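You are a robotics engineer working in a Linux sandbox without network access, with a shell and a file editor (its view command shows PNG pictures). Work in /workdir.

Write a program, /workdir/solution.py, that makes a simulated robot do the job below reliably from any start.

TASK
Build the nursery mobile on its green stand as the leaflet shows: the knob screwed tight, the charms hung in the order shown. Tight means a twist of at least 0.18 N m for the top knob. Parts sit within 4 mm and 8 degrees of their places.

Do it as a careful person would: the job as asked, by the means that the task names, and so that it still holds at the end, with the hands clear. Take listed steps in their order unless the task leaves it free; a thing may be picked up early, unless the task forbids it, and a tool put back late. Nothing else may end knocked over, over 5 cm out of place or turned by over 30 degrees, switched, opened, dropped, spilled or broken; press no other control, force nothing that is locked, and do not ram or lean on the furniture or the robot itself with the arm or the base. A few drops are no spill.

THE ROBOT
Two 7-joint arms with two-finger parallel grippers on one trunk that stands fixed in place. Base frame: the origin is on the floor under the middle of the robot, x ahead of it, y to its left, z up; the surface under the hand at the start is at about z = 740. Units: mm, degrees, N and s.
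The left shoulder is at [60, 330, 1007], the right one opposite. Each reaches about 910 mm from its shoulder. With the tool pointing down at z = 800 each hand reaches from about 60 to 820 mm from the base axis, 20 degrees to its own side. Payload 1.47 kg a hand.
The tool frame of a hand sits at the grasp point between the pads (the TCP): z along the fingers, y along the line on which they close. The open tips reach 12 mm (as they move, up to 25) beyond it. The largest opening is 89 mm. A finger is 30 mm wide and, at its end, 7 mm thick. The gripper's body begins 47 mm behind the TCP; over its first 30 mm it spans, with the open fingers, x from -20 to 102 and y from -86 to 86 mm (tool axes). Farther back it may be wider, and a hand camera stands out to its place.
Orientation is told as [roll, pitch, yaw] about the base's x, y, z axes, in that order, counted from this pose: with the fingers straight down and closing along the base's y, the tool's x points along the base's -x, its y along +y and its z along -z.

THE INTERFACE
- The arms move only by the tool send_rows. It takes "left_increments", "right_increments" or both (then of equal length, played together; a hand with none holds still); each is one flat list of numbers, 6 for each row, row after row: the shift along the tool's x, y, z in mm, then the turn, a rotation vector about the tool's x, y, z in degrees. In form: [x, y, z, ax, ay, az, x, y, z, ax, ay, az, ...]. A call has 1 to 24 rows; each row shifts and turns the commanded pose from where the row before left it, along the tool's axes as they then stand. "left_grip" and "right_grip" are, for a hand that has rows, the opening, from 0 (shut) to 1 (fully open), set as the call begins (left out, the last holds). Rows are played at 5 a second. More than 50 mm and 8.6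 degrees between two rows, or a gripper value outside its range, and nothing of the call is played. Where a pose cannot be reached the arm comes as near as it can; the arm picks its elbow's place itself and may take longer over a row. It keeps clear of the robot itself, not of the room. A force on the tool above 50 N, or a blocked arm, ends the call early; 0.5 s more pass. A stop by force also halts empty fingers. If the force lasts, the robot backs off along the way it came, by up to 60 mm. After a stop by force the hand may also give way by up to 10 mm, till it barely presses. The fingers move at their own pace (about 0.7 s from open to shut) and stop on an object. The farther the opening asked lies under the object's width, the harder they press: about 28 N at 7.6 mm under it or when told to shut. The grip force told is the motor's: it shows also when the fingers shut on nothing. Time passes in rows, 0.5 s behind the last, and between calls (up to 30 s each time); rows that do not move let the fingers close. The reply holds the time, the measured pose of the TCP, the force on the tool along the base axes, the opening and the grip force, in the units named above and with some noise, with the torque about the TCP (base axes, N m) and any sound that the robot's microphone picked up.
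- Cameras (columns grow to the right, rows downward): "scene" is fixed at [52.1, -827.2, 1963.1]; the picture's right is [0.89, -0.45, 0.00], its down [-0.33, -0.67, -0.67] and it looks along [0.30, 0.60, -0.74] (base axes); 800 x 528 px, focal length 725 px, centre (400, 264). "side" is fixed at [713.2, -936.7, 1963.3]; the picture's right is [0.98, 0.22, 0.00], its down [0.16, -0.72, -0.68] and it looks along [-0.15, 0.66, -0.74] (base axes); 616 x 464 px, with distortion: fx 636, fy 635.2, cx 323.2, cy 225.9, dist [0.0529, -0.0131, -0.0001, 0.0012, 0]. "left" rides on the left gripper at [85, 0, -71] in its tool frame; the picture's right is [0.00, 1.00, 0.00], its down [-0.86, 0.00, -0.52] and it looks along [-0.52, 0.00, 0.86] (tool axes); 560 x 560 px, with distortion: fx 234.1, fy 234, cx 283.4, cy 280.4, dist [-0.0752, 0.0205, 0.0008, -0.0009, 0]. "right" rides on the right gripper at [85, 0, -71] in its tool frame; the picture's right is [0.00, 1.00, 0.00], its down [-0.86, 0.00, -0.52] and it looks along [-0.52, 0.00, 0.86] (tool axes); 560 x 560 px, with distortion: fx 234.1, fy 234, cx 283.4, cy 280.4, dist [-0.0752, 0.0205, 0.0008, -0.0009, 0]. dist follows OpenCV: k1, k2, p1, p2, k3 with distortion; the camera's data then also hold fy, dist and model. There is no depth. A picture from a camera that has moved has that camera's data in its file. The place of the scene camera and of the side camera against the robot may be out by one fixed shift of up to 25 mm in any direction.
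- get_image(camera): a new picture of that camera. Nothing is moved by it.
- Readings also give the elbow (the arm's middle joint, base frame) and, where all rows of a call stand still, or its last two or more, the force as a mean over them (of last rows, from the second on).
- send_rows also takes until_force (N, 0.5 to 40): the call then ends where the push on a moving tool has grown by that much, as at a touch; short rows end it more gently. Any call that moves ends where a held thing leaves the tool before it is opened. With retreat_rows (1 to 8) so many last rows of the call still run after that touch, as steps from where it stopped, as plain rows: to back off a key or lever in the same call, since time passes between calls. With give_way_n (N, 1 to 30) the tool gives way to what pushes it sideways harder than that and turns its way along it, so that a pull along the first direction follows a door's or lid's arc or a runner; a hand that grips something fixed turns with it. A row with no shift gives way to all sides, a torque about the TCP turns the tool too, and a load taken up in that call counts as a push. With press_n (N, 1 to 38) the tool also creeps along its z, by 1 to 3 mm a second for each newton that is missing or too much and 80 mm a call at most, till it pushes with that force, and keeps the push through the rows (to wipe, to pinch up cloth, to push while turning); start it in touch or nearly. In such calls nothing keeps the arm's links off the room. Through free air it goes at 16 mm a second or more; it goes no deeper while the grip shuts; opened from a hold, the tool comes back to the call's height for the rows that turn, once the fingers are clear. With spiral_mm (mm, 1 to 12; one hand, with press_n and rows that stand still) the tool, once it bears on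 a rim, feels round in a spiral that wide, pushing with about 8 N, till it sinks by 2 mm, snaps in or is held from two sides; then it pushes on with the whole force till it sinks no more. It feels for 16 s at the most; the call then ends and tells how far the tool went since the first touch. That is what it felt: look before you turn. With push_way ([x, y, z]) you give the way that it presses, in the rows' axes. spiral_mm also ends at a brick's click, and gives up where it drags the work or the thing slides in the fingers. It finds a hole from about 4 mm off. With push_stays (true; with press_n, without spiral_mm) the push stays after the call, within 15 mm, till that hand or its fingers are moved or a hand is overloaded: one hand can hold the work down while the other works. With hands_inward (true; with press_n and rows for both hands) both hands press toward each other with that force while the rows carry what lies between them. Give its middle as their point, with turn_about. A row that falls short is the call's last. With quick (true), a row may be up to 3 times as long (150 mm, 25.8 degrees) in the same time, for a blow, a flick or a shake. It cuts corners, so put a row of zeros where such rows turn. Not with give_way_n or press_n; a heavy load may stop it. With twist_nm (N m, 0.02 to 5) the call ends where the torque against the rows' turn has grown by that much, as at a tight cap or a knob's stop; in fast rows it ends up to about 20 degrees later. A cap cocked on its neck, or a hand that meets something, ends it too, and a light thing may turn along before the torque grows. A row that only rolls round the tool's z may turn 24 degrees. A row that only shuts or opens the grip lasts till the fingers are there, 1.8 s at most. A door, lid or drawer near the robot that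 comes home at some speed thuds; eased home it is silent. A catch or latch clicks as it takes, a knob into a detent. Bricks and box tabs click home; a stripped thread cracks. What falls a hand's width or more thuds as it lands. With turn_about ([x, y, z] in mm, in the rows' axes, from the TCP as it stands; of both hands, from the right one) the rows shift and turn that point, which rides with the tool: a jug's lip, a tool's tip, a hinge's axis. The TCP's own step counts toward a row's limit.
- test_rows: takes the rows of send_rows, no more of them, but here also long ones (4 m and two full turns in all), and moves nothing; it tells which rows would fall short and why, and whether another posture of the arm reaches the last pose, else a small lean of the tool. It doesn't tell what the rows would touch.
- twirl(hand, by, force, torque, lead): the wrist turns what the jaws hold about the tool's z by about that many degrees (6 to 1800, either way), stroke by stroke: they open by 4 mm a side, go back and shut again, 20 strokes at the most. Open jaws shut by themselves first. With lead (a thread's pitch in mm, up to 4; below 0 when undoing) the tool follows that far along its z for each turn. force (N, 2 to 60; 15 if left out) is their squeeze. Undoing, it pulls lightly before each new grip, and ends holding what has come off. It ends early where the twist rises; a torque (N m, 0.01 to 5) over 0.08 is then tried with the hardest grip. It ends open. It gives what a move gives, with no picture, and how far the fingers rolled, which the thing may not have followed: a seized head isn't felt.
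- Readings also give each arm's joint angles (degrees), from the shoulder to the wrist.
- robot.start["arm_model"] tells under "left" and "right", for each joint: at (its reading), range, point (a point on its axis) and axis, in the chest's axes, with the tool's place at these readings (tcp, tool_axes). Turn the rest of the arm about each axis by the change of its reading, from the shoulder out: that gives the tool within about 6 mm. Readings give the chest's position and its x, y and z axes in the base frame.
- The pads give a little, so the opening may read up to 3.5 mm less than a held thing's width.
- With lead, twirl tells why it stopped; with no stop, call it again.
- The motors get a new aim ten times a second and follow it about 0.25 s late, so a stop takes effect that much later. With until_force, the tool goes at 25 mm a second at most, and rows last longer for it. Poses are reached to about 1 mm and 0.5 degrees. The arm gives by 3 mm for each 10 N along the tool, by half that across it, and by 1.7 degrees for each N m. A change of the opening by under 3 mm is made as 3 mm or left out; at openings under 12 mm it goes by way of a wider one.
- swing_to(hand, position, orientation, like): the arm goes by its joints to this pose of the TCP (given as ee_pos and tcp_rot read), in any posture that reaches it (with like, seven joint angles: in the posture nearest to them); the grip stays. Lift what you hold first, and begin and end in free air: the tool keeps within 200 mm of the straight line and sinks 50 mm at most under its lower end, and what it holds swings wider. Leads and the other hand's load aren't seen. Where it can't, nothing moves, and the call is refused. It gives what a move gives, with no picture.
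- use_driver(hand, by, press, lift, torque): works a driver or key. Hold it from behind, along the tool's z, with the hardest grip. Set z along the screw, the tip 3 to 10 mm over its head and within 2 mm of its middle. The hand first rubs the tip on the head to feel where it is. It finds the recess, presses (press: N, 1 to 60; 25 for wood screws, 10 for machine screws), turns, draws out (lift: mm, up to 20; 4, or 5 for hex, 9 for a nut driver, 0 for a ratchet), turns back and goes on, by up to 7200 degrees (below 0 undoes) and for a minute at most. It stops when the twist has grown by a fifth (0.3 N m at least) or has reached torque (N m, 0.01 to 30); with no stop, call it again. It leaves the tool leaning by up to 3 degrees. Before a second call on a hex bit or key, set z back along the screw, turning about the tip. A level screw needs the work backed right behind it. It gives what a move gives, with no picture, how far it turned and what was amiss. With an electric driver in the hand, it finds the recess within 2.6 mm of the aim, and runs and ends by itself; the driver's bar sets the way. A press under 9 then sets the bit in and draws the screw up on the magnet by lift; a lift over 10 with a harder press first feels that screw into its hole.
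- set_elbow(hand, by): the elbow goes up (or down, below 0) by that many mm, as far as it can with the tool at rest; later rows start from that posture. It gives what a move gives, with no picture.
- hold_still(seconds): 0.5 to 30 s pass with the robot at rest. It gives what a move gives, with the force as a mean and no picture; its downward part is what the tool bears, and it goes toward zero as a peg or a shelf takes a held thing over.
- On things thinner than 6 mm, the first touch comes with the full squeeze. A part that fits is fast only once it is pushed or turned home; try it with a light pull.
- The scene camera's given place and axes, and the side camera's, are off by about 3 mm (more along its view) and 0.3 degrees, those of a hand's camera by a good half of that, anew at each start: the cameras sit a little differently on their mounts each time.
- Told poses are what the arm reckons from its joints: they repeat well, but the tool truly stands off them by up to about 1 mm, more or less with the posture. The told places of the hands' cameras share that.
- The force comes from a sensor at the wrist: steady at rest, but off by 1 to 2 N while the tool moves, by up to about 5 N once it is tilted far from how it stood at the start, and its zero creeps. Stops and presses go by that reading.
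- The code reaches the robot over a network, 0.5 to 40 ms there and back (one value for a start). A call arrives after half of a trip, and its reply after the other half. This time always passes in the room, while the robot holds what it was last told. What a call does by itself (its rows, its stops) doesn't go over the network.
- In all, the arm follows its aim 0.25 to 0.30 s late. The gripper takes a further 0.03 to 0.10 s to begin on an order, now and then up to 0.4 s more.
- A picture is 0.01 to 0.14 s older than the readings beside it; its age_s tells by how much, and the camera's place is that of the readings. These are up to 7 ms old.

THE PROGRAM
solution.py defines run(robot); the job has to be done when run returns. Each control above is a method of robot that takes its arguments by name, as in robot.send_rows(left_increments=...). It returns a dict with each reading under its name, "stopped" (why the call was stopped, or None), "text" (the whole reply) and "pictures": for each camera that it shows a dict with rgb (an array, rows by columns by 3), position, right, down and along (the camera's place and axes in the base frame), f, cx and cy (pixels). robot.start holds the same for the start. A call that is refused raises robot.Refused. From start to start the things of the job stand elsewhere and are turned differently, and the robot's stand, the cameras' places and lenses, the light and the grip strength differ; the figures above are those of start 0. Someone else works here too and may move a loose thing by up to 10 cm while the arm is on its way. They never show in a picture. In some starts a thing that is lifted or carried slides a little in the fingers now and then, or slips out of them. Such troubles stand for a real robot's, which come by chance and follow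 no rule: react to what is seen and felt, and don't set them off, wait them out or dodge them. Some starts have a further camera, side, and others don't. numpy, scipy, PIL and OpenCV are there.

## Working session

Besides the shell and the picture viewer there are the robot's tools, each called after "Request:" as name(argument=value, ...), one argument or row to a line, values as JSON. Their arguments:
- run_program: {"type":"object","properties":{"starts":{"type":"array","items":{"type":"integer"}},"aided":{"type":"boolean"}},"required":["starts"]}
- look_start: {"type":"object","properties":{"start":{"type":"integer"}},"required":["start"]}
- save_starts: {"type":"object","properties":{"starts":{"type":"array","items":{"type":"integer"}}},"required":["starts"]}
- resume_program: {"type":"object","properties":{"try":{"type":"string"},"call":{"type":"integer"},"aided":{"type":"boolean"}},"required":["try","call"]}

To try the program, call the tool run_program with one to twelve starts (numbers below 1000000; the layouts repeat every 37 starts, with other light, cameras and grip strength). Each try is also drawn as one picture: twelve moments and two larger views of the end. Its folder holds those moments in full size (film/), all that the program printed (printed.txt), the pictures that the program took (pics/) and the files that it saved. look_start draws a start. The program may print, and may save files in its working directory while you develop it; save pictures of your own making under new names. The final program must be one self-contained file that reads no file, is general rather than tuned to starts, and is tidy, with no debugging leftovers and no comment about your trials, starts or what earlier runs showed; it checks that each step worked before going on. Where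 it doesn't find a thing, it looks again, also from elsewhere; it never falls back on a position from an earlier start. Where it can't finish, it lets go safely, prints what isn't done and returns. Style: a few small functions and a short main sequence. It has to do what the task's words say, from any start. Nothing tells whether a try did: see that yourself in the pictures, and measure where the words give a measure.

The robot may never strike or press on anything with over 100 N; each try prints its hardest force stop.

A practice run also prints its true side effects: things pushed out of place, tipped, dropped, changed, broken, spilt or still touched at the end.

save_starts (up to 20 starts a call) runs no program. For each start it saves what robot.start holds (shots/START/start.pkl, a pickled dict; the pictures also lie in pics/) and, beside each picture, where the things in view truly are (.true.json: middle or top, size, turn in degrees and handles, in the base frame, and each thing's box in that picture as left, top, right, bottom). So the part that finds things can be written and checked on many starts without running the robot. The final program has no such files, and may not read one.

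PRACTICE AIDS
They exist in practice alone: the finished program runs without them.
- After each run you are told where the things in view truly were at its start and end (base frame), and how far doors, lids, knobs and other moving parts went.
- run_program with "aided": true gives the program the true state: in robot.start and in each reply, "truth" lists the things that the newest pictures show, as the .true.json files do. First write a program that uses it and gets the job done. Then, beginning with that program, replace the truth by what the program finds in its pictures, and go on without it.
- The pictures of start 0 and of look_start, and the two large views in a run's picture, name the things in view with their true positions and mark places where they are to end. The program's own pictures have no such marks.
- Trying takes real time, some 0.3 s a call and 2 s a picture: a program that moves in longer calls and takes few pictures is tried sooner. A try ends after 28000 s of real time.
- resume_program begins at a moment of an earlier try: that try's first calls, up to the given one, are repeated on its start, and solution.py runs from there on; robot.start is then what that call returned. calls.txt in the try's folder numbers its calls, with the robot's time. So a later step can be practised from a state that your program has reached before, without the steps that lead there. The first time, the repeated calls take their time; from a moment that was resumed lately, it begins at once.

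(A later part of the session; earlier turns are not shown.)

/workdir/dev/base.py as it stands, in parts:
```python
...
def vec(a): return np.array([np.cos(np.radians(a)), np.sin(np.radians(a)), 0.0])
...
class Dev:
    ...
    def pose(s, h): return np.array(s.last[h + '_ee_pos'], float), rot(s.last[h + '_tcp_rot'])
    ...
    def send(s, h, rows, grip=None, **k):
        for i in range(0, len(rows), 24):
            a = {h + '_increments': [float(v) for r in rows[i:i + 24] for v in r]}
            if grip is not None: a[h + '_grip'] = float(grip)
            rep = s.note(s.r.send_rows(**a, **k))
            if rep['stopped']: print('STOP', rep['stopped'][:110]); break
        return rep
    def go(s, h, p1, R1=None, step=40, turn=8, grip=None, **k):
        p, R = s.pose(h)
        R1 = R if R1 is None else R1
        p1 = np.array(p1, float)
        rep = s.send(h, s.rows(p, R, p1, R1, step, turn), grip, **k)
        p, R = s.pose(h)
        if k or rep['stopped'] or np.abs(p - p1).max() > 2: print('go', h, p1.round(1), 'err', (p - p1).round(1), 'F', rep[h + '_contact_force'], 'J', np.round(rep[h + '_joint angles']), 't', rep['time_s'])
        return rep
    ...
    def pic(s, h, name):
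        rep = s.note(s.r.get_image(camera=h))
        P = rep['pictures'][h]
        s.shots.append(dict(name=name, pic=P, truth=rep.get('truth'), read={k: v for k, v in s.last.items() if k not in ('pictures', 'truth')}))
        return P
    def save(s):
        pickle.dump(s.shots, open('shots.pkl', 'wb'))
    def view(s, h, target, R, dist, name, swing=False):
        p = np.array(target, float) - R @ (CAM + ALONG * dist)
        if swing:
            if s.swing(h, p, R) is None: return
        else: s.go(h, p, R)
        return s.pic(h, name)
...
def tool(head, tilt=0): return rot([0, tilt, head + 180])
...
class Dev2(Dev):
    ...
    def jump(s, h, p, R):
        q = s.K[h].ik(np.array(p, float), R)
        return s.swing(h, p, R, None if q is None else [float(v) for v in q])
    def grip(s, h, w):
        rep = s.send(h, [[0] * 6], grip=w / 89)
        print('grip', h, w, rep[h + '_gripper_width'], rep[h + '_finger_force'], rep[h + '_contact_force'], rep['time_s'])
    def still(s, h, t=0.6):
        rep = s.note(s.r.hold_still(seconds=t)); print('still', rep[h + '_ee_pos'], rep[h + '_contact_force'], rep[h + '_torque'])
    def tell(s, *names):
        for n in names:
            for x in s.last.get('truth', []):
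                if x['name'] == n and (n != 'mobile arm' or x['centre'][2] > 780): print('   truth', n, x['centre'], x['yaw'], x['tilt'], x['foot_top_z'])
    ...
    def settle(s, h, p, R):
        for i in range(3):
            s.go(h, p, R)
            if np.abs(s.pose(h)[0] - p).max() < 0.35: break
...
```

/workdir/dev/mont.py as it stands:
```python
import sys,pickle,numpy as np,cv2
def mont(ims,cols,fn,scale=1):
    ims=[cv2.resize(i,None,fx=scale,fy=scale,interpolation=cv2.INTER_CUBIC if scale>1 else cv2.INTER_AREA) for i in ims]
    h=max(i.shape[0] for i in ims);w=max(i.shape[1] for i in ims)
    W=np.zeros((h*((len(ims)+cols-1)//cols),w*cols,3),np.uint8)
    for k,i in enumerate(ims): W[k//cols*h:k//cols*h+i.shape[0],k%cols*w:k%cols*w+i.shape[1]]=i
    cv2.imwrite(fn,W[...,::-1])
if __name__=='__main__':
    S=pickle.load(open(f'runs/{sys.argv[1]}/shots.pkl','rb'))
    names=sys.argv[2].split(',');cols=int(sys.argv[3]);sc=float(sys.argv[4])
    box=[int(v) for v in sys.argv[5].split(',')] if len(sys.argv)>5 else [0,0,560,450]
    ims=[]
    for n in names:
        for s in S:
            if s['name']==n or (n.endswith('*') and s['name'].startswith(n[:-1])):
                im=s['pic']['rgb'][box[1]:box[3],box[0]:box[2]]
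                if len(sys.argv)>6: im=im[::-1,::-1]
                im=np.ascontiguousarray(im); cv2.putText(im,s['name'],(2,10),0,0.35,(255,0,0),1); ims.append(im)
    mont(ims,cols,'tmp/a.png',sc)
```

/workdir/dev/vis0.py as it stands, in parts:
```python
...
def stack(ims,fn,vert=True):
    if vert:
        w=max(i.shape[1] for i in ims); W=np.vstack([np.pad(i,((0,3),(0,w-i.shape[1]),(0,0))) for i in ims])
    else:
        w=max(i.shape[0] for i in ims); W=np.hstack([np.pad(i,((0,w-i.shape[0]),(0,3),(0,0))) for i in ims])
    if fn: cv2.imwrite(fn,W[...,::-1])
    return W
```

```bash
cd /workdir; head -6 runs/007_start13/printed.txt | cut -c1-600; cat runs/007_start13/calls.txt | tail -16; python3 dev/mont.py 007_start13 tw0,tw6 2 1.6 80,160,480,460
```

```text
['stopped', 'text', 'time_s', 'left_ee_pos', 'left_tcp_rot', 'left_contact_force', 'left_torque', 'left_gripper_width', 'left_finger_force', 'left_joint angles', 'left_elbow', 'right_ee_pos', 'right_tcp_rot', 'right_contact_force', 'right_torque', 'right_gripper_width', 'right_finger_force', 'right_joint angles', 'right_elbow', "left joints allow a turn about the tool's z of", 'chest position', 'chest axes', 'stopped in row 5 (left hand)', 'truth', 'pictures', 'arm_model']
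still [637.7, 131.6, 962.2] [-0.2, -1.3, -0.1] [-0.07, 0.06, 0.0]
  | time_s: 246.9 | left_ee_pos: [636.5, 131.8, 960.0] | left_contact_force: [-0.1, 0.4, 0.1] | left_mean force: [-0.04, 0.28, 0.12] | left_torque: [-0.06, 0.01, 0.01] | left_gripper_width: 42.0 | left_finger_force: 0.0 | fingers rolled: 360.0 | strokes: 3
   truth top knob [637.0, 133.0, 942.0] -54.0 0 [926.0, 957.0]
   truth mobile hub [637.0, 133.0, 901.0] -7.0 0 [890.0, 912.0]
   truth mobile stand [637.0, 133.0, 835.0] 147.0 0 [740.0, 929.0]
122 227.1 s send_rows
123 228.2 s hold_still
124 246.9 s twirl
125 246.9 s get_image
126 273.9 s twirl
127 273.9 s get_image
128 301.2 s twirl
129 301.2 s get_image
130 327.7 s twirl
131 327.7 s get_image
132 354.7 s twirl
133 354.7 s get_image
134 382.1 s twirl
135 382.1 s get_image
136 405.0 s twirl
137 405.0 s get_image
```

View /workdir/tmp/a.png

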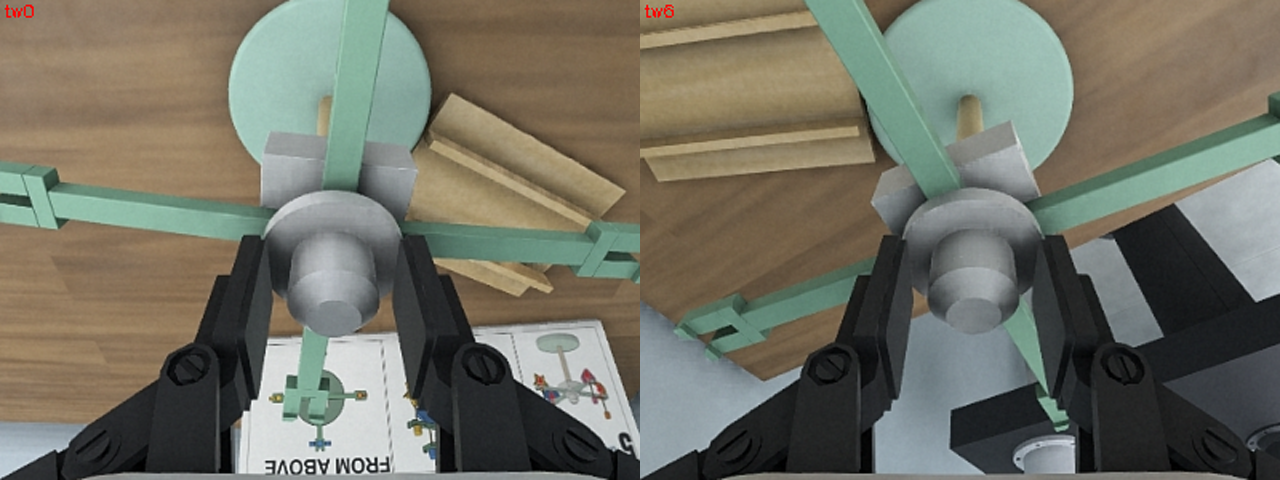

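```bash
cd /workdir; cat > dev/e5.py <<'E'
START = 13
def run(robot):
    d = Dev2(robot); T = d.T; L = 'left'; Rr = 'right'
    Z = lambda p, z: np.array([p[0], p[1], z], float)
    try:
        d.grip(L, 0)
        for tw in (0.15, 0.22, 0.3):
            d.still(L)
            rep = d.send(L, [[0, 0, 0, 0, 0, 1.0]] * 24, twist_nm=tw); print(rep['left_tcp_rot'], rep['left_torque']); d.pic(L, 'tq'); d.tell('top knob', 'mobile stand')
            d.grip(L, 40); d.still(L); d.grip(L, 0)
        d.grip(L, 45)
        p, R = d.pose(L); d.go(L, Z(p, 1020)); d.pic(L, 'x'); d.jump(L, [450, 400, 1050], tool(0))
        c = Z(T['mobile hub']['centre'], 0); F = T['mobile hub']['yaw']
        for name, A in (('heart', F + 180), ('star', F - 90)):
            b = Z([x for x in robot.start['truth'] + list(T.values())[:0] if x['name'] == name + ' charm'][0]['centre'], 877) if 0 else Z({'heart': (539, -259), 'star': (539, -325)}[name], 877)
            R = tool(0, 15); off = -20 * R[:, 2]
            d.go(Rr, b + off + [0, 0, 120], R, grip=36 / 89); d.pic(Rr, name + '_a'); d.go(Rr, b + off + [0, 0, 25], R); d.pic(Rr, name + '_b')
            d.settle(Rr, b + off, R); d.grip(Rr, 0); d.pic(Rr, name + '_c')
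            d.go(Rr, b + off + [0, 0, 6], R); d.go(Rr, b + off + [-32, 0, 6], R, step=8, until_force=4); d.go(Rr, b + off + [-40, 0, 200], R); d.pic(Rr, name + '_d'); d.tell(name + ' charm', 'charm stand')
            R = tool(F, 15); off = -20 * R[:, 2]
            seat = Z(c + 120 * vec(A), 934) + off; out = seat + vec(A) * 60
            d.go(Rr, out + [0, 0, 140], R); d.go(Rr, out + [0, 0, 6], R); d.pic(Rr, name + '_e')
            d.settle(Rr, seat + vec(A) * 28 + [0, 0, 6], R); d.pic(Rr, name + '_f')
            d.go(Rr, seat + [0, 0, 6], R, step=4, until_force=4); d.pic(Rr, name + '_g')
            d.go(Rr, seat + [0, 0, -2], R, step=2, until_force=3); d.pic(Rr, name + '_h'); d.tell(name + ' charm')
            d.grip(Rr, 30); d.go(Rr, d.pose(Rr)[0] + [0, 0, 50]); d.pic(Rr, name + '_i'); d.tell(name + ' charm', 'mobile hub')
            d.go(Rr, d.pose(Rr)[0] + [0, 0, 40])
    finally:
        d.save()
E
cat dev/base.py dev/e5.py > solution.py
```

```text
(no output)
```

Request:
resume_program(
  try="007_start13",
  call=136,
  aided=true,
)

```text
start 13: the program ran to its end; ended at 474 s after 77 calls; force stops 0; side effects: none; picture: runs/008_start13/film.png
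truly, at the start (base frame, mm): mobile stand middle [777.0, 22.0, 835.0], turned 149.0 degrees; mobile hub middle [533.0, 23.0, 751.0], turned -54.0 degrees; mobile arm middle [777.0, 350.0, 766.0], turned -27.0 degrees; mobile arm middle [755.0, 305.0, 766.0], turned -27.0 degrees; mobile arm middle [732.0, 260.0, 766.0], turned -27.0 degrees; mobile arm middle [710.0, 216.0, 766.0], turned -27.0 degrees; star charm middle [539.0, -325.0, 828.0], turned -90.0 degrees; cloud charm middle [539.0, -193.0, 832.0], turned -90.0 degrees; moon charm middle [539.0, -390.0, 827.0], turned -90.0 degrees; heart charm middle [539.0, -259.0, 827.0], turned -90.0 degrees; top knob middle [515.0, 311.0, 756.0], turned -58.0 degrees; charm stand middle [529.0, -292.0, 804.0], turned -180.0 degrees
truly, at the end (base frame, mm): mobile stand middle [637.0, 132.0, 835.0], turned 146.0 degrees; mobile hub middle [637.0, 132.0, 901.0], turned -8.0 degrees; mobile arm middle [563.0, 143.0, 908.0], turned 172.0 degrees; mobile arm middle [626.0, 58.0, 908.0], turned -98.0 degrees; mobile arm middle [647.0, 206.0, 908.0], turned 82.0 degrees; mobile arm middle [711.0, 122.0, 908.0], turned -7.0 degrees; star charm middle [620.0, 13.0, 883.0], turned -98.0 degrees; cloud charm middle [539.0, -193.0, 832.0], turned -90.0 degrees; moon charm middle [539.0, -390.0, 827.0], turned -90.0 degrees; heart charm middle [518.0, 149.0, 882.0], turned -97.0 degrees; top knob middle [637.0, 132.0, 935.0], turned -140.0 degrees; charm stand middle [529.0, -292.0, 804.0], turned -180.0 degrees; parts board middle [744.0, 282.0, 755.0], turned -117.0 degrees
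0.13]
   truth top knob [637.0, 132.0, 935.0] -137.0 0 [920.0, 951.0]
   truth mobile stand [637.0, 132.0, 835.0] 146.0 0 [740.0, 929.0]
grip left 40 39.6 0.0 [-0.1, 0.2, 0.4] 413.8
still [636.5, 131.5, 954.3] [0.1, 0.1, 0.3] [-0.01, 0.03, 0.01]
grip left 0 27.5 27.7 [0.2, 0.1, 0.2] 415.8
still [636.5, 131.5, 954.3] [0.3, 0.3, 0.4] [-0.08, 0.07, 0.03]
STOP stopped in row 6 (left hand): the torque grew by the amount asked; the commanded pose is now the measured one
[0.0, -0.6, 142.5] [0.08, 0.0, -0.08]
   truth top knob [637.0, 132.0, 935.0] -140.0 0 [920.0, 951.0]
   truth mobile stand [637.0, 132.0, 835.0] 146.0 0 [740.0, 929.0]
grip left 40 39.6 0.0 [0.0, 0.2, 0.1] 420.6
still [636.6, 131.4, 954.3] [0.2, 0.1, 0.0] [-0.02, 0.04, 0.01]
grip left 0 27.5 27.9 [0.1, 0.0, 0.3] 422.9
grip left 45 44.4 0.1 [0.2, 0.2, 0.4] 423.8
swing left [ 450  400 1050] [  0.   0. 180.] err [ 0.3  0.1 -0.2] J [ -9. -16.  -1. 120.  -0.  76. -10.] t 427.4 None
grip right 0 16.1 27.8 [0.3, -0.5, 0.1] 432.9
go right [ 501.8 -259.   902.3] err [-0.1  0.7 -0.4] F [0.6, -0.5, 0.1] J [  5.  -8.   5. 142.  -4.  31.  13.] t 435.4
   truth heart charm [497.0, -260.0, 1027.0] -89.0 0 [971.0, 1082.0]
   truth charm stand [529.0, -292.0, 804.0] -180.0 0 [740.0, 868.0]
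go right [513.  149.4 959.3] err [ 0.4  0.9 -0.6] F [0.9, -0.5, -0.3] J [ 32.  35.  28.  76. -31.  68.  72.] t 445.6
go right [513.  149.4 951.3] err [-0.2 -0.   0.6] F [0.4, -0.7, 0.5] J [ 32.  35.  28.  77. -31.  67.  73.] t 447.0
   truth heart charm [518.0, 149.0, 882.0] -97.0 0 [827.0, 938.0]
grip right 30 29.7 0.1 [0.7, -0.9, 0.2] 447.9
   truth heart charm [518.0, 149.0, 882.0] -97.0 0 [827.0, 938.0]
   truth mobile hub [637.0, 132.0, 901.0] -8.0 0 [890.0, 912.0]
grip right 0 16.1 28.0 [0.4, -0.6, 0.4] 456.0
go right [ 501.8 -325.   902.3] err [ 0.3 -0.1  0.4] F [0.4, -1.0, 0.2] J [ -5.  -9.   6. 143.   2.  31.  -1.] t 458.5
   truth star charm [498.0, -324.0, 1028.0] -90.0 1 [973.0, 1083.0]
   truth charm stand [529.0, -292.0, 804.0] -180.0 0 [740.0, 868.0]
go right [615.2  13.9 959.3] err [ 0.  -0.5 -0.1] F [0.5, -0.8, 0.1] J [ 17.  30.  24.  83. -26.  60.  56.] t 469.4
go right [615.2  13.9 951.3] err [-0.6  0.3 -0. ] F [0.4, -0.3, 0.4] J [ 17.  30.  24.  84. -26.  59.  56.] t 470.7
   truth star charm [620.0, 14.0, 883.0] -98.0 1 [828.0, 938.0]
grip right 30 29.7 0.1 [0.5, -0.6, 0.5] 471.6
   truth star charm [620.0, 13.0, 883.0] -98.0 0 [828.0, 938.0]
   truth mobile hub [637.0, 132.0, 901.0] -8.0 0 [890.0, 912.0]
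```

```bash
cd /workdir; head -16 runs/008_start13/printed.txt | cut -c1-200; python3 dev/mont.py 008_start13 heart_b,heart_c,heart_d,heart_f,heart_h,star_f,star_g,star_i,heart_i 3 1.5 110,150,460,455
```

```text
grip left 0 27.5 27.6 [0.2, 0.2, 0.2] 405.9
still [636.4, 131.5, 954.3] [0.3, 0.0, 0.2] [0.05, 0.04, 0.01]
STOP stopped in row 2 (left hand): the torque grew by the amount asked; the commanded pose is now the measured one
[0.0, -0.7, 147.5] [0.02, 0.01, -0.13]
   truth top knob [637.0, 132.0, 935.0] -137.0 0 [920.0, 951.0]
   truth mobile stand [637.0, 132.0, 835.0] 146.0 0 [740.0, 929.0]
grip left 40 39.6 0.1 [0.2, -0.1, 0.0] 408.8
still [636.4, 131.5, 954.2] [0.3, 0.2, 0.3] [-0.04, 0.05, 0.01]
grip left 0 27.5 28.3 [0.3, 0.2, 0.0] 410.8
still [636.5, 131.5, 954.3] [0.3, 0.4, 0.1] [0.01, 0.03, 0.0]
STOP stopped in row 3 (left hand): the torque grew by the amount asked; the commanded pose is now the measured one
[0.0, -0.7, 147.2] [0.04, 0.06, -0.13]
   truth top knob [637.0, 132.0, 935.0] -137.0 0 [920.0, 951.0]
   truth mobile stand [637.0, 132.0, 835.0] 146.0 0 [740.0, 929.0]
grip left 40 39.6 0.0 [-0.1, 0.2, 0.4] 413.8
still [636.5, 131.5, 954.3] [0.1, 0.1, 0.3] [-0.01, 0.03, 0.01]
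```

View /workdir/tmp/a.png

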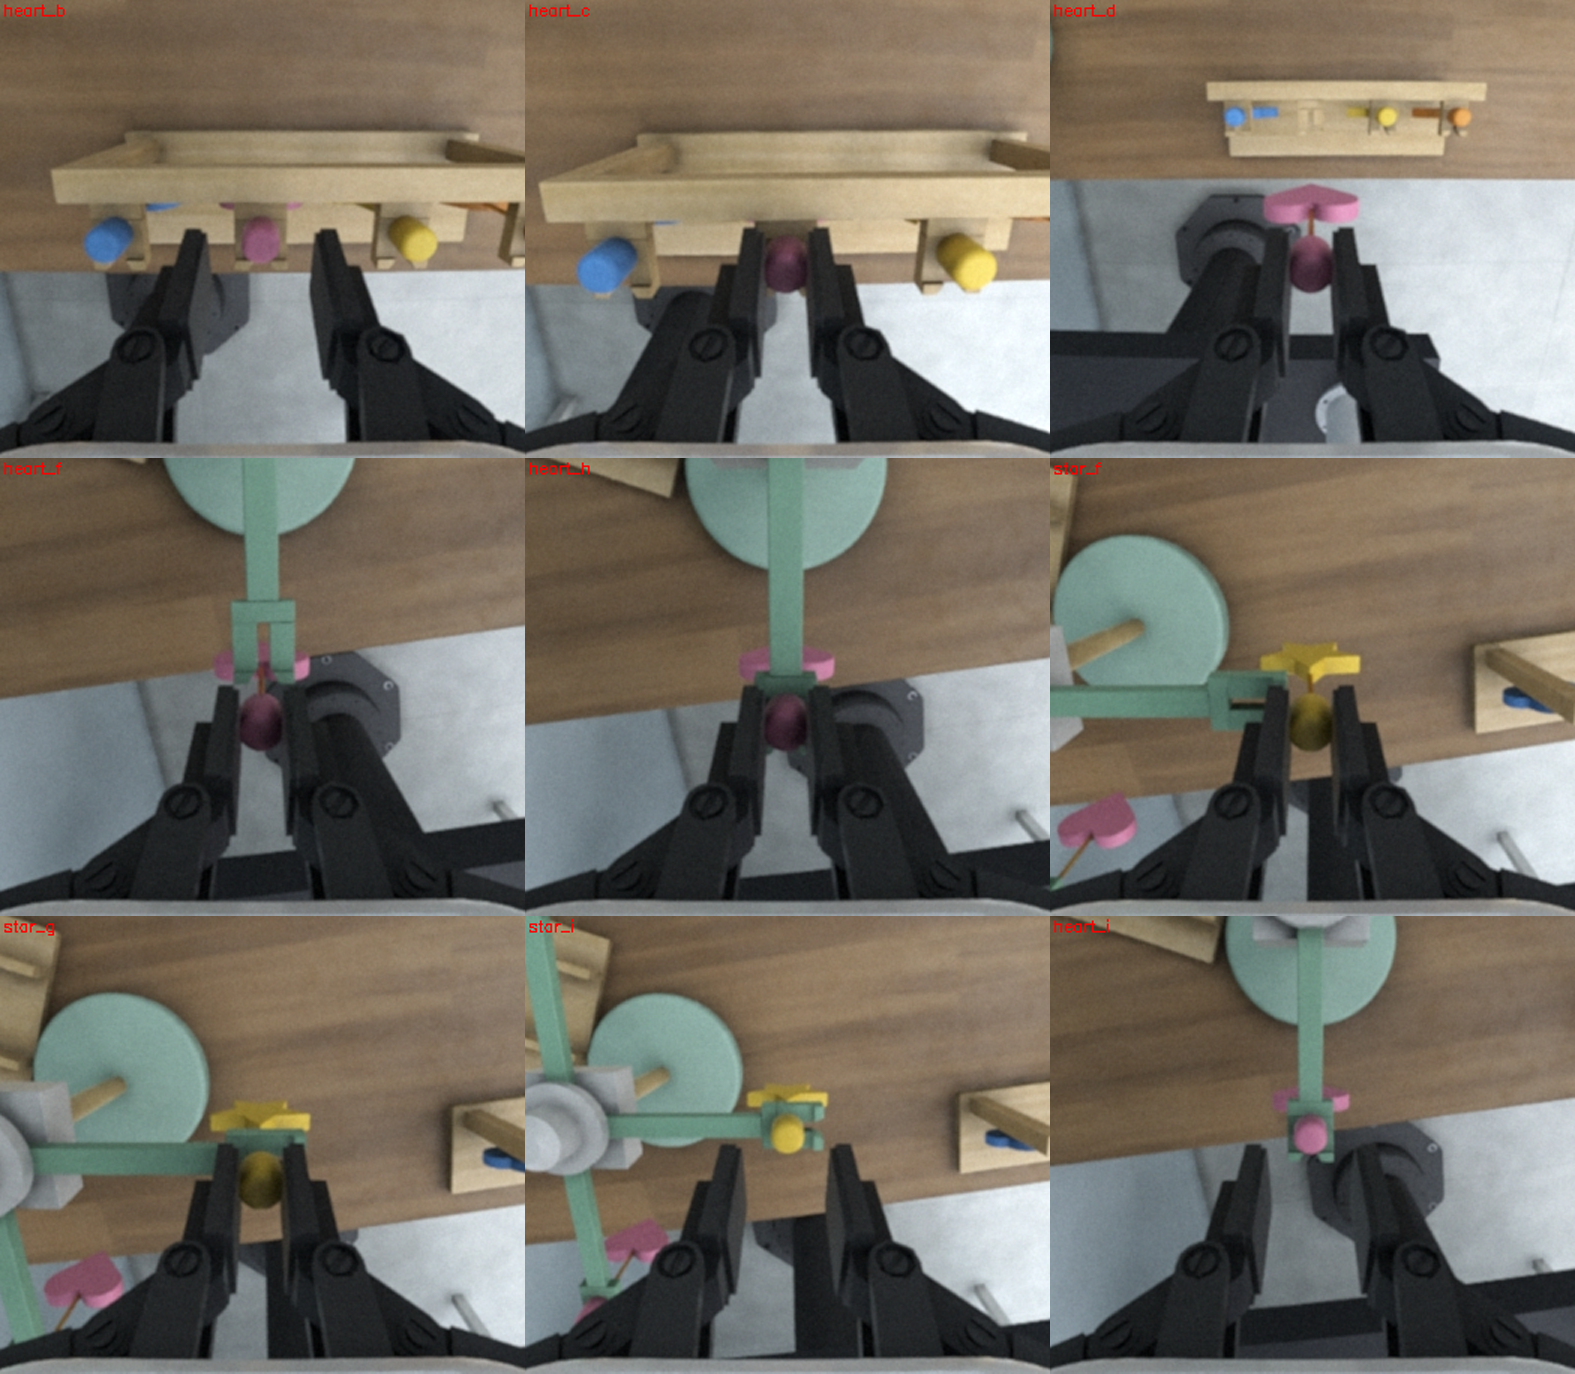

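```bash
cd /workdir; cat > dev/p1_geometry.py <<'E'
"""Builds the nursery mobile: hub on the post, four arms, top knob, four charms.

Parts are found with the hand cameras: a colour template gives a first guess and the edges of a
3-D model refine it. Poses are 4 x 4 matrices in the base frame; units are mm, degrees and N.
"""
from itertools import product

import cv2
import numpy as np
from scipy.ndimage import distance_transform_edt, map_coordinates
from scipy.spatial import ConvexHull
from scipy.spatial.transform import Rotation

TABLE = 740.0
inv = np.linalg.inv


# ---------------------------------------------------------------- poses

def frame(x=0.0, y=0.0, z=0.0, yaw=0.0, pitch=0.0, roll=0.0):
    pose = np.eye(4)
    pose[:3, :3] = Rotation.from_euler('xyz', [roll, pitch, yaw], degrees=True).as_matrix()
    pose[:3, 3] = x, y, z
    return pose


def apply(pose, points):
    return np.asarray(points, float) @ pose[:3, :3].T + pose[:3, 3]


def yaw_of(pose):
    """Heading of a frame, read from its y axis so that a pitch leaves it unchanged."""
    return np.degrees(np.arctan2(-pose[0, 1], pose[1, 1]))


def wrap(angle, period=360.0):
    return (angle + period / 2) % period - period / 2


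def angle_between(a, b):
    return np.degrees(np.arccos(np.clip(np.dot(a, b), -1, 1)))


def tool(point, heading, lean=0.0):
    """Tool pose with the camera's side towards heading and the fingers leaning that way."""
    return frame(*point, heading, -lean, 180)


# ---------------------------------------------------------------- shapes

def box(xs, ys, zs):
    return np.array(list(product(xs, ys, zs)), float)


def circle(radius, x=0.0, y=0.0, count=20):
    a = np.arange(count) * 2 * np.pi / count
    return np.c_[x + radius * np.cos(a), y + radius * np.sin(a)]


def lathe(*profile):
    """Convex solid of revolution about z from (radius, height) pairs."""
    count = int(np.clip(2.5 * max(r for r, _ in profile), 20, 56))
    return np.vstack([np.c_[circle(r, count=count), np.full(count, z)] for r, z in profile])


def plate(outline):
    """Convex piece of a charm's 8 mm plate from its (y, z) outline."""
    return np.array([[x, y, z] for x in (-4, 4) for y, z in outline], float)


def hull_edges(solid):
    """Rows of point, tangent and the two face normals, sampled along a solid's edges."""
    hull = ConvexHull(solid)
    normals = hull.equations[:, :3]
    rows = []
    for i, neighbours in enumerate(hull.neighbors):
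        for k, j in enumerate(neighbours):
            if j > i and normals[i] @ normals[j] < 0.99999:
                a, b = solid[np.delete(hull.simplices[i], k)]
                length = np.linalg.norm(b - a)
                count = int(max(1, round(length / 2.5)))
                rows += [np.r_[a + (b - a) * (s + 0.5) / count, (b - a) / length, normals[i], normals[j]]
                         for s in range(count)]
    return np.array(rows).reshape(-1, 4, 3)


class Shape:
    """A union of convex solids, with flat marks on it, and samples along its edges."""

    def __init__(self, solids, marks=()):
        self.solids, self.marks = list(solids), list(marks)
        self.planes = [np.unique(ConvexHull(s).equations.round(5), axis=0) for s in self.solids]
        edges = [self.exposed(hull_edges(s), k) for k, s in enumerate(self.solids)]
        self.edges = np.vstack(edges + [hull_edges(m) for m in self.marks])

    def exposed(self, edges, own):
        """Drops the seams, where one of an edge's faces lies against another solid."""
        point, _, a, b = edges.transpose(1, 0, 2)
        buried = np.zeros(len(edges), bool)
        for k, planes in enumerate(self.planes):
            for probe in (point + 0.3 * a - 0.2 * b, point + 0.3 * b - 0.2 * a):
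                buried |= (k != own) & (probe @ planes[:, :3].T + planes[:, 3] < 0).all(1)
        return edges[~buried]

    def hides(self, points, eye, margin):
        """Which points are hidden from the eye by the solids, grown by margin."""
        hidden = np.zeros(len(points), bool)
        for planes in self.planes:
            start = points @ planes[:, :3].T + planes[:, 3] - margin
            rate = (eye - points) @ planes[:, :3].T
            crossing = -start / np.where(abs(rate) < 1e-9, 1e-9, rate)
            enters = np.where(rate < 0, crossing, 0).max(1).clip(0)
            leaves = np.where(rate >= 0, crossing, 1).min(1).clip(None, 1)
            hidden |= enters < leaves
        return hidden

    def outline(self, eye):
        """Points and tangents of the creases and contours that the eye sees."""
        point, tangent, a, b = self.edges.transpose(1, 0, 2)
        front_a, front_b = (((eye - point) * n).sum(1) > 0 for n in (a, b))
        keep = (front_a != front_b) | (front_a & ((a * b).sum(1) < 0.8))
        point, tangent = point[keep], tangent[keep]
        keep = ~self.hides(point, eye, -0.25)
        return point[keep], tangent[keep]
E
cat > dev/p2_parts.py <<'E'


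def square(x, y, half, z):
    return box((x - half, x + half), (y - half, y + half), (z - 0.05, z + 0.05))


def arm_solids():
    solids = [box((-7, 88), (-6, 6), (0, 8)), box((88, 96), (-12, 12), (0, 8)), box((-4, 4), (-4, 4), (-17, 0))]
    for s in (-1, 1):
        tip = [(114, 2.5 * s), (114, 12 * s), (120, 12 * s), (120, 6 * s)]
        solids += [box((96, 114), (2.5 * s, 12 * s), (0, 8)),
                   np.array([(x, y, z) for x, y in tip for z in (0, 11)], float)]
    return solids


STAND = Shape([lathe((75, 0), (75, 17), (74.3, 19), (73, 20.3), (71, 21)), lathe((8, 21), (8, 137)),
               lathe((8, 137), (13, 145), (13, 150)), lathe((5, 150), (5, 170), (4, 171)),
               lathe((4, 171), (4, 187.5), (3, 189))])
HUB = Shape([box((-28, 28), (-28, 28), (0, 22))],
            [square(0, 0, 5.3, 22)] + [square(x, y, 4.3, 22) for x, y in circle(18, count=4)])
ARM = Shape(arm_solids())
KNOB = Shape([lathe((25, 0), (25, 5)), lathe((14, 5), (14, 25), (8, 31))])
BEAD = Shape([lathe((6, 0), (7, 0.3), (7.7, 1), (8, 2), (8, 16), (7.7, 17), (7, 17.7), (6, 18))])
E
cat > dev/p3_vision.py <<'E'


# ---------------------------------------------------------------- vision

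CAMERA = frame(85, 0, -71) @ frame(pitch=-31.13) @ frame(yaw=90)    # the hand camera in the tool frame


def tip_reach(opening):
    """How far the fingertips stand beyond the TCP; the fingers swing on 55 mm links."""
    return np.sqrt(55 ** 2 - (opening / 2 - 8.5) ** 2) - 30


def fingers(opening):
    tip, half = tip_reach(opening), opening / 2
    return Shape([box((-15, 15), (s * half, s * (half + 7)), (tip - 45, tip)) for s in (-1, 1)]
                 + [box((-12, 12), (s * (half + 5), s * (half + 22)), (-50, tip - 18)) for s in (-1, 1)])


class View:
    """A hand camera's picture, its pose, and the things known to stand in front of it."""

    def __init__(self, picture, offset, opening):
        self.eye = frame(*picture['position'])
        axes = np.array([picture['right'], picture['down'], picture['along']]).T
        self.eye[:3, :3] = Rotation.from_matrix(axes).as_matrix()
        self.tool = self.eye @ inv(CAMERA)
        self.eye[:3, 3] += self.tool[:3, :3] @ offset
        self.focal = np.array([picture['f'], picture.get('fy', picture['f'])])
        self.centre = np.array([picture['cx'], picture['cy']])
        self.distortion = picture.get('dist', np.zeros(5))
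        self.rgb = cv2.GaussianBlur(picture['rgb'].astype(np.float32) / 255, (0, 0), 0.7)
        self.lab = cv2.cvtColor(self.rgb, cv2.COLOR_RGB2Lab)
        self.covers = [(fingers(opening), self.tool)]

    def project(self, points):
        local = (points - self.eye[:3, 3]) @ self.eye[:3, :3]
        x, y = np.moveaxis(local[..., :2] / np.maximum(local[..., 2:], 1e-3), -1, 0).clip(-3, 3)
        k1, k2, p1, p2, k3 = self.distortion
        r = x * x + y * y
        gain = 1 + r * (k1 + r * (k2 + r * k3))
        return np.stack([x * gain + 2 * p1 * x * y + p2 * (r + 2 * x * x),
                         y * gain + p1 * (r + 2 * y * y) + 2 * p2 * x * y], -1) * self.focal + self.centre

    def shows(self, points, covers=()):
        """Which points lie in the picture, above the gripper's body and behind nothing known."""
        u, v = self.project(points).T
        seen = (u > 6) & (u < self.rgb.shape[1] - 6) & (v > 6) & (v < self.centre[1] + 0.66 * self.focal[1])
        for shape, pose in [*self.covers, *covers]:
            back = inv(pose)
            seen[seen] = ~shape.hides(apply(back, points[seen]), apply(back, self.eye[:3, 3]), 1.0)
        return seen

    def edge_offsets(self, points, tangents, spread):
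        """For model edge samples: pixel normals, offsets to the picture's edges and their contrast."""
        pixel = self.project(points)
        along = self.project(points + 0.5 * tangents) - pixel
        along /= np.linalg.norm(along, axis=1, keepdims=True) + 1e-9
        normal = along[:, ::-1] * (1, -1)
        steps = np.arange(-2 * spread - 2, 2 * spread + 2.1, 0.5)
        profile = 0
        for side in (-1, 0, 1):
            grid = ((pixel + side * along)[:, None] + steps[:, None] * normal[:, None]).astype(np.float32)
            profile = profile + cv2.remap(self.lab, grid, None, cv2.INTER_CUBIC) / 3
        slope = np.linalg.norm(profile[:, 3:] - profile[:, :-3], axis=2) / 1.5
        before, middle, after = slope[:, :-2], slope[:, 1:-1], slope[:, 2:]
        where = steps[1:-4] + 0.75 + 0.25 * (before - after) / np.minimum(before - 2 * middle + after, -1e-6)
        merit = ((middle >= before) & (middle > after)) * np.tanh(middle / 6) * np.exp(-(where / spread) ** 2 / 2)
        best = np.arange(len(points)), merit.argmax(1)
        return normal, where[best].clip(-20, 20), middle[best] * (merit[best] > 0)


def nudged(pose, change, axes):
    """The pose shifted and turned about its own origin by six numbers given in these axes."""
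    new = pose.copy()
    new[:3, :3] = Rotation.from_rotvec(axes @ change[3:], degrees=True).as_matrix() @ pose[:3, :3]
    new[:3, 3] += axes @ change[:3]
    return new


def fit(view, shape, guess, doubt, axes=np.eye(3), covers=(), spread=4.0):
    """Moves a shape from a guess, doubted by six deviations, onto the picture's edges.

    Returns the pose and the share of its visible edges that the picture bears out.
    """
    change, support = np.zeros(6), 0.0
    stiffness = np.diag(1 / np.maximum(doubt, 1e-3) ** 2)
    for step, width in enumerate(np.geomspace(spread, 1.0, 9)):
        pose = nudged(guess, change, axes)
        if step % 3 == 0:
            points, tangents = shape.outline(apply(inv(pose), view.eye[:3, 3]))
            seen = view.shows(apply(pose, points), covers)
            points, tangents = points[seen], tangents[seen]
            if len(points) < 10:
                return guess, 0.0
        world = apply(pose, points)
        normal, offset, contrast = view.edge_offsets(world, tangents @ pose[:3, :3].T, width)
        pixel = view.project(world)
        slopes = np.array([((view.project(apply(nudged(guess, change + d, axes), points)) - pixel) * normal).sum(1)
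                           for d in 0.1 * np.eye(6)]) * 10
        weight = np.tanh(contrast / 6) / (1 + (offset / width * 2) ** 2) * 300 / max(len(points), 40)
        change += np.linalg.solve(slopes * weight @ slopes.T + stiffness, slopes @ (weight * offset) - stiffness @ change)
        support = np.mean((contrast > 1.5) & (abs(offset) < 0.9))
    return nudged(guess, change, axes), support
E
cat > dev/t.py <<'E'
import pickle,sys,time,glob,json
for f in sorted(glob.glob('/workdir/dev/p[1-4]_*.py')): exec(open(f).read())
np.set_printoptions(suppress=True,precision=2,linewidth=200)
def load(run):
    return {s['name']: s for s in pickle.load(open(glob.glob(f'/workdir/runs/{run}*/shots.pkl')[0], 'rb'))}
def mk(s,off=(0,0,0)):
    r=s['read'];p=s['pic']['position']
    h=min(('left','right'),key=lambda h:np.linalg.norm(np.array(r[h+'_ee_pos'])-p))
    return View(s['pic'],np.array(off,float),r[h+'_gripper_width'])
def draw(v,items,k=3,pad=14,label='',size=None):
    pts=[]
    for shape,pose in items:
        p,_=shape.outline(apply(inv(pose),v.eye[:3,3])); w=apply(pose,p); s=v.shows(w); pts.append(v.project(w[s]))
    a=np.vstack(pts)
    if len(a)==0: a=np.array([[100,100.],[400,400]])
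    lo=np.maximum(a.min(0).astype(int)-pad,0);hi=np.minimum(a.max(0).astype(int)+pad,560)
    if size: k=min(size/(hi-lo))
    im=cv2.resize((v.rgb[lo[1]:hi[1],lo[0]:hi[0]]*255).astype(np.uint8),None,fx=k,fy=k,interpolation=cv2.INTER_CUBIC)
    for q in a: cv2.circle(im,tuple((((q-lo+.5)*k-.5)*16).round().astype(int)),14,(255,0,0),-1,cv2.LINE_AA,4)
    cv2.putText(im,label,(2,11),0,0.4,(255,255,0),1)
    return im
def sheet(ims,cols,fn='/workdir/tmp/a.png'):
    h=max(i.shape[0] for i in ims);w=max(i.shape[1] for i in ims)
    W=np.zeros((h*((len(ims)+cols-1)//cols),w*cols,3),np.uint8)
    for k,i in enumerate(ims): W[k//cols*h:k//cols*h+i.shape[0],k%cols*w:k%cols*w+i.shape[1]]=i
    cv2.imwrite(fn,W[...,::-1])
def show(p): return np.r_[p[:3,3],Rotation.from_matrix(p[:3,:3]).as_euler('xyz',degrees=True)[::-1]]
E
cat > tmp/t.py <<'E'
exec(open('dev/t.py').read())
A=load('004');B=load('005');C=load('006');D=load('008')
ims=[]
def go(s,shape,g,doubt,n):
    v=mk(s);t=time.time();p,sup=fit(v,shape,g,np.array(doubt,float));print(n,show(g),show(p),round(sup,2),round(time.time()-t,2));ims.append(draw(v,[(shape,p)],label=n,size=400));return p
S=[5,5,3,0,0,5]
go(A['hub'],HUB,frame(523,-28,740,178),S,'hub')
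go(B['hub_c'],HUB,frame(616,216,740,-44),S,'hubc')
go(B['hub_k'],HUB,frame(551,57,890,-45),S,'hubk')
go(A['knob'],KNOB,frame(421,46,740),S,'knob')
go(C['knob_a'],KNOB,frame(515,311,740),S,'knob')
go(A['stud'],STAND,frame(682,9,740),S,'stud')
go(A['stud2'],STAND,frame(682,9,740),S,'stud2')
go(C['post'],STAND,frame(777,22,740),S,'post')
go(B['arm_b'],ARM,frame(591-56.5,315,770),S,'armb')
go(A['boardside'],ARM,frame(554,272,770,-15)@frame(-56.5),S,'side')
go(A['charm1'],BEAD,frame(681,-308,865),S,'bead')
go(D['heart_b'],BEAD,frame(539,-259,865),S,'bead')
sheet(ims,4)
E
python3 tmp/t.py
```

```text
hub [523. -28. 740. 178.   0.   0.] [523.42 -27.93 740.39 177.49   0.    -0.  ] 1.0 0.01
hubc [616. 216. 740. -44.   0.   0.] [614.93 217.59 738.9  -44.05   0.    -0.  ] 1.0 0.01
hubk [551.  57. 890. -45.   0.   0.] [549.72  58.31 888.16 -45.22   0.    -0.  ] 0.92 0.01
knob [421.  46. 740.   0.   0.   0.] [420.68  45.92 741.98   0.34  -0.    -0.  ] 0.82 0.01
knob [515. 311. 740.   0.   0.   0.] [513.56 307.38 740.6   -0.47   0.     0.  ] 0.74 0.01
stud [682.   9. 740.   0.   0.   0.] [682.11   9.32 741.22  -0.03  -0.    -0.  ] 0.96 0.03
stud2 [682.   9. 740.   0.   0.   0.] [681.6    9.3  742.72   0.31  -0.     0.  ] 0.79 0.02
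post [777.  22. 740.   0.   0.   0.] [774.77  19.17 740.56  -0.5    0.    -0.  ] 0.88 0.02
armb [534.5 315.  770.    0.    0.    0. ] [533.39 315.56 768.46   0.02   0.     0.  ] 0.95 0.02
side [499.43 286.62 770.   -15.     0.     0.  ] [499.12 286.87 770.84 -14.85   0.    -0.  ] 0.76 0.02
bead [ 681. -308.  865.    0.    0.    0.] [ 679.52 -307.35  865.18    2.62   -0.      0.  ] 0.98 0.01
bead [ 539. -259.  865.    0.    0.    0.] [ 538.9  -258.45  863.63   -0.47   -0.     -0.  ] 1.0 0.01
```

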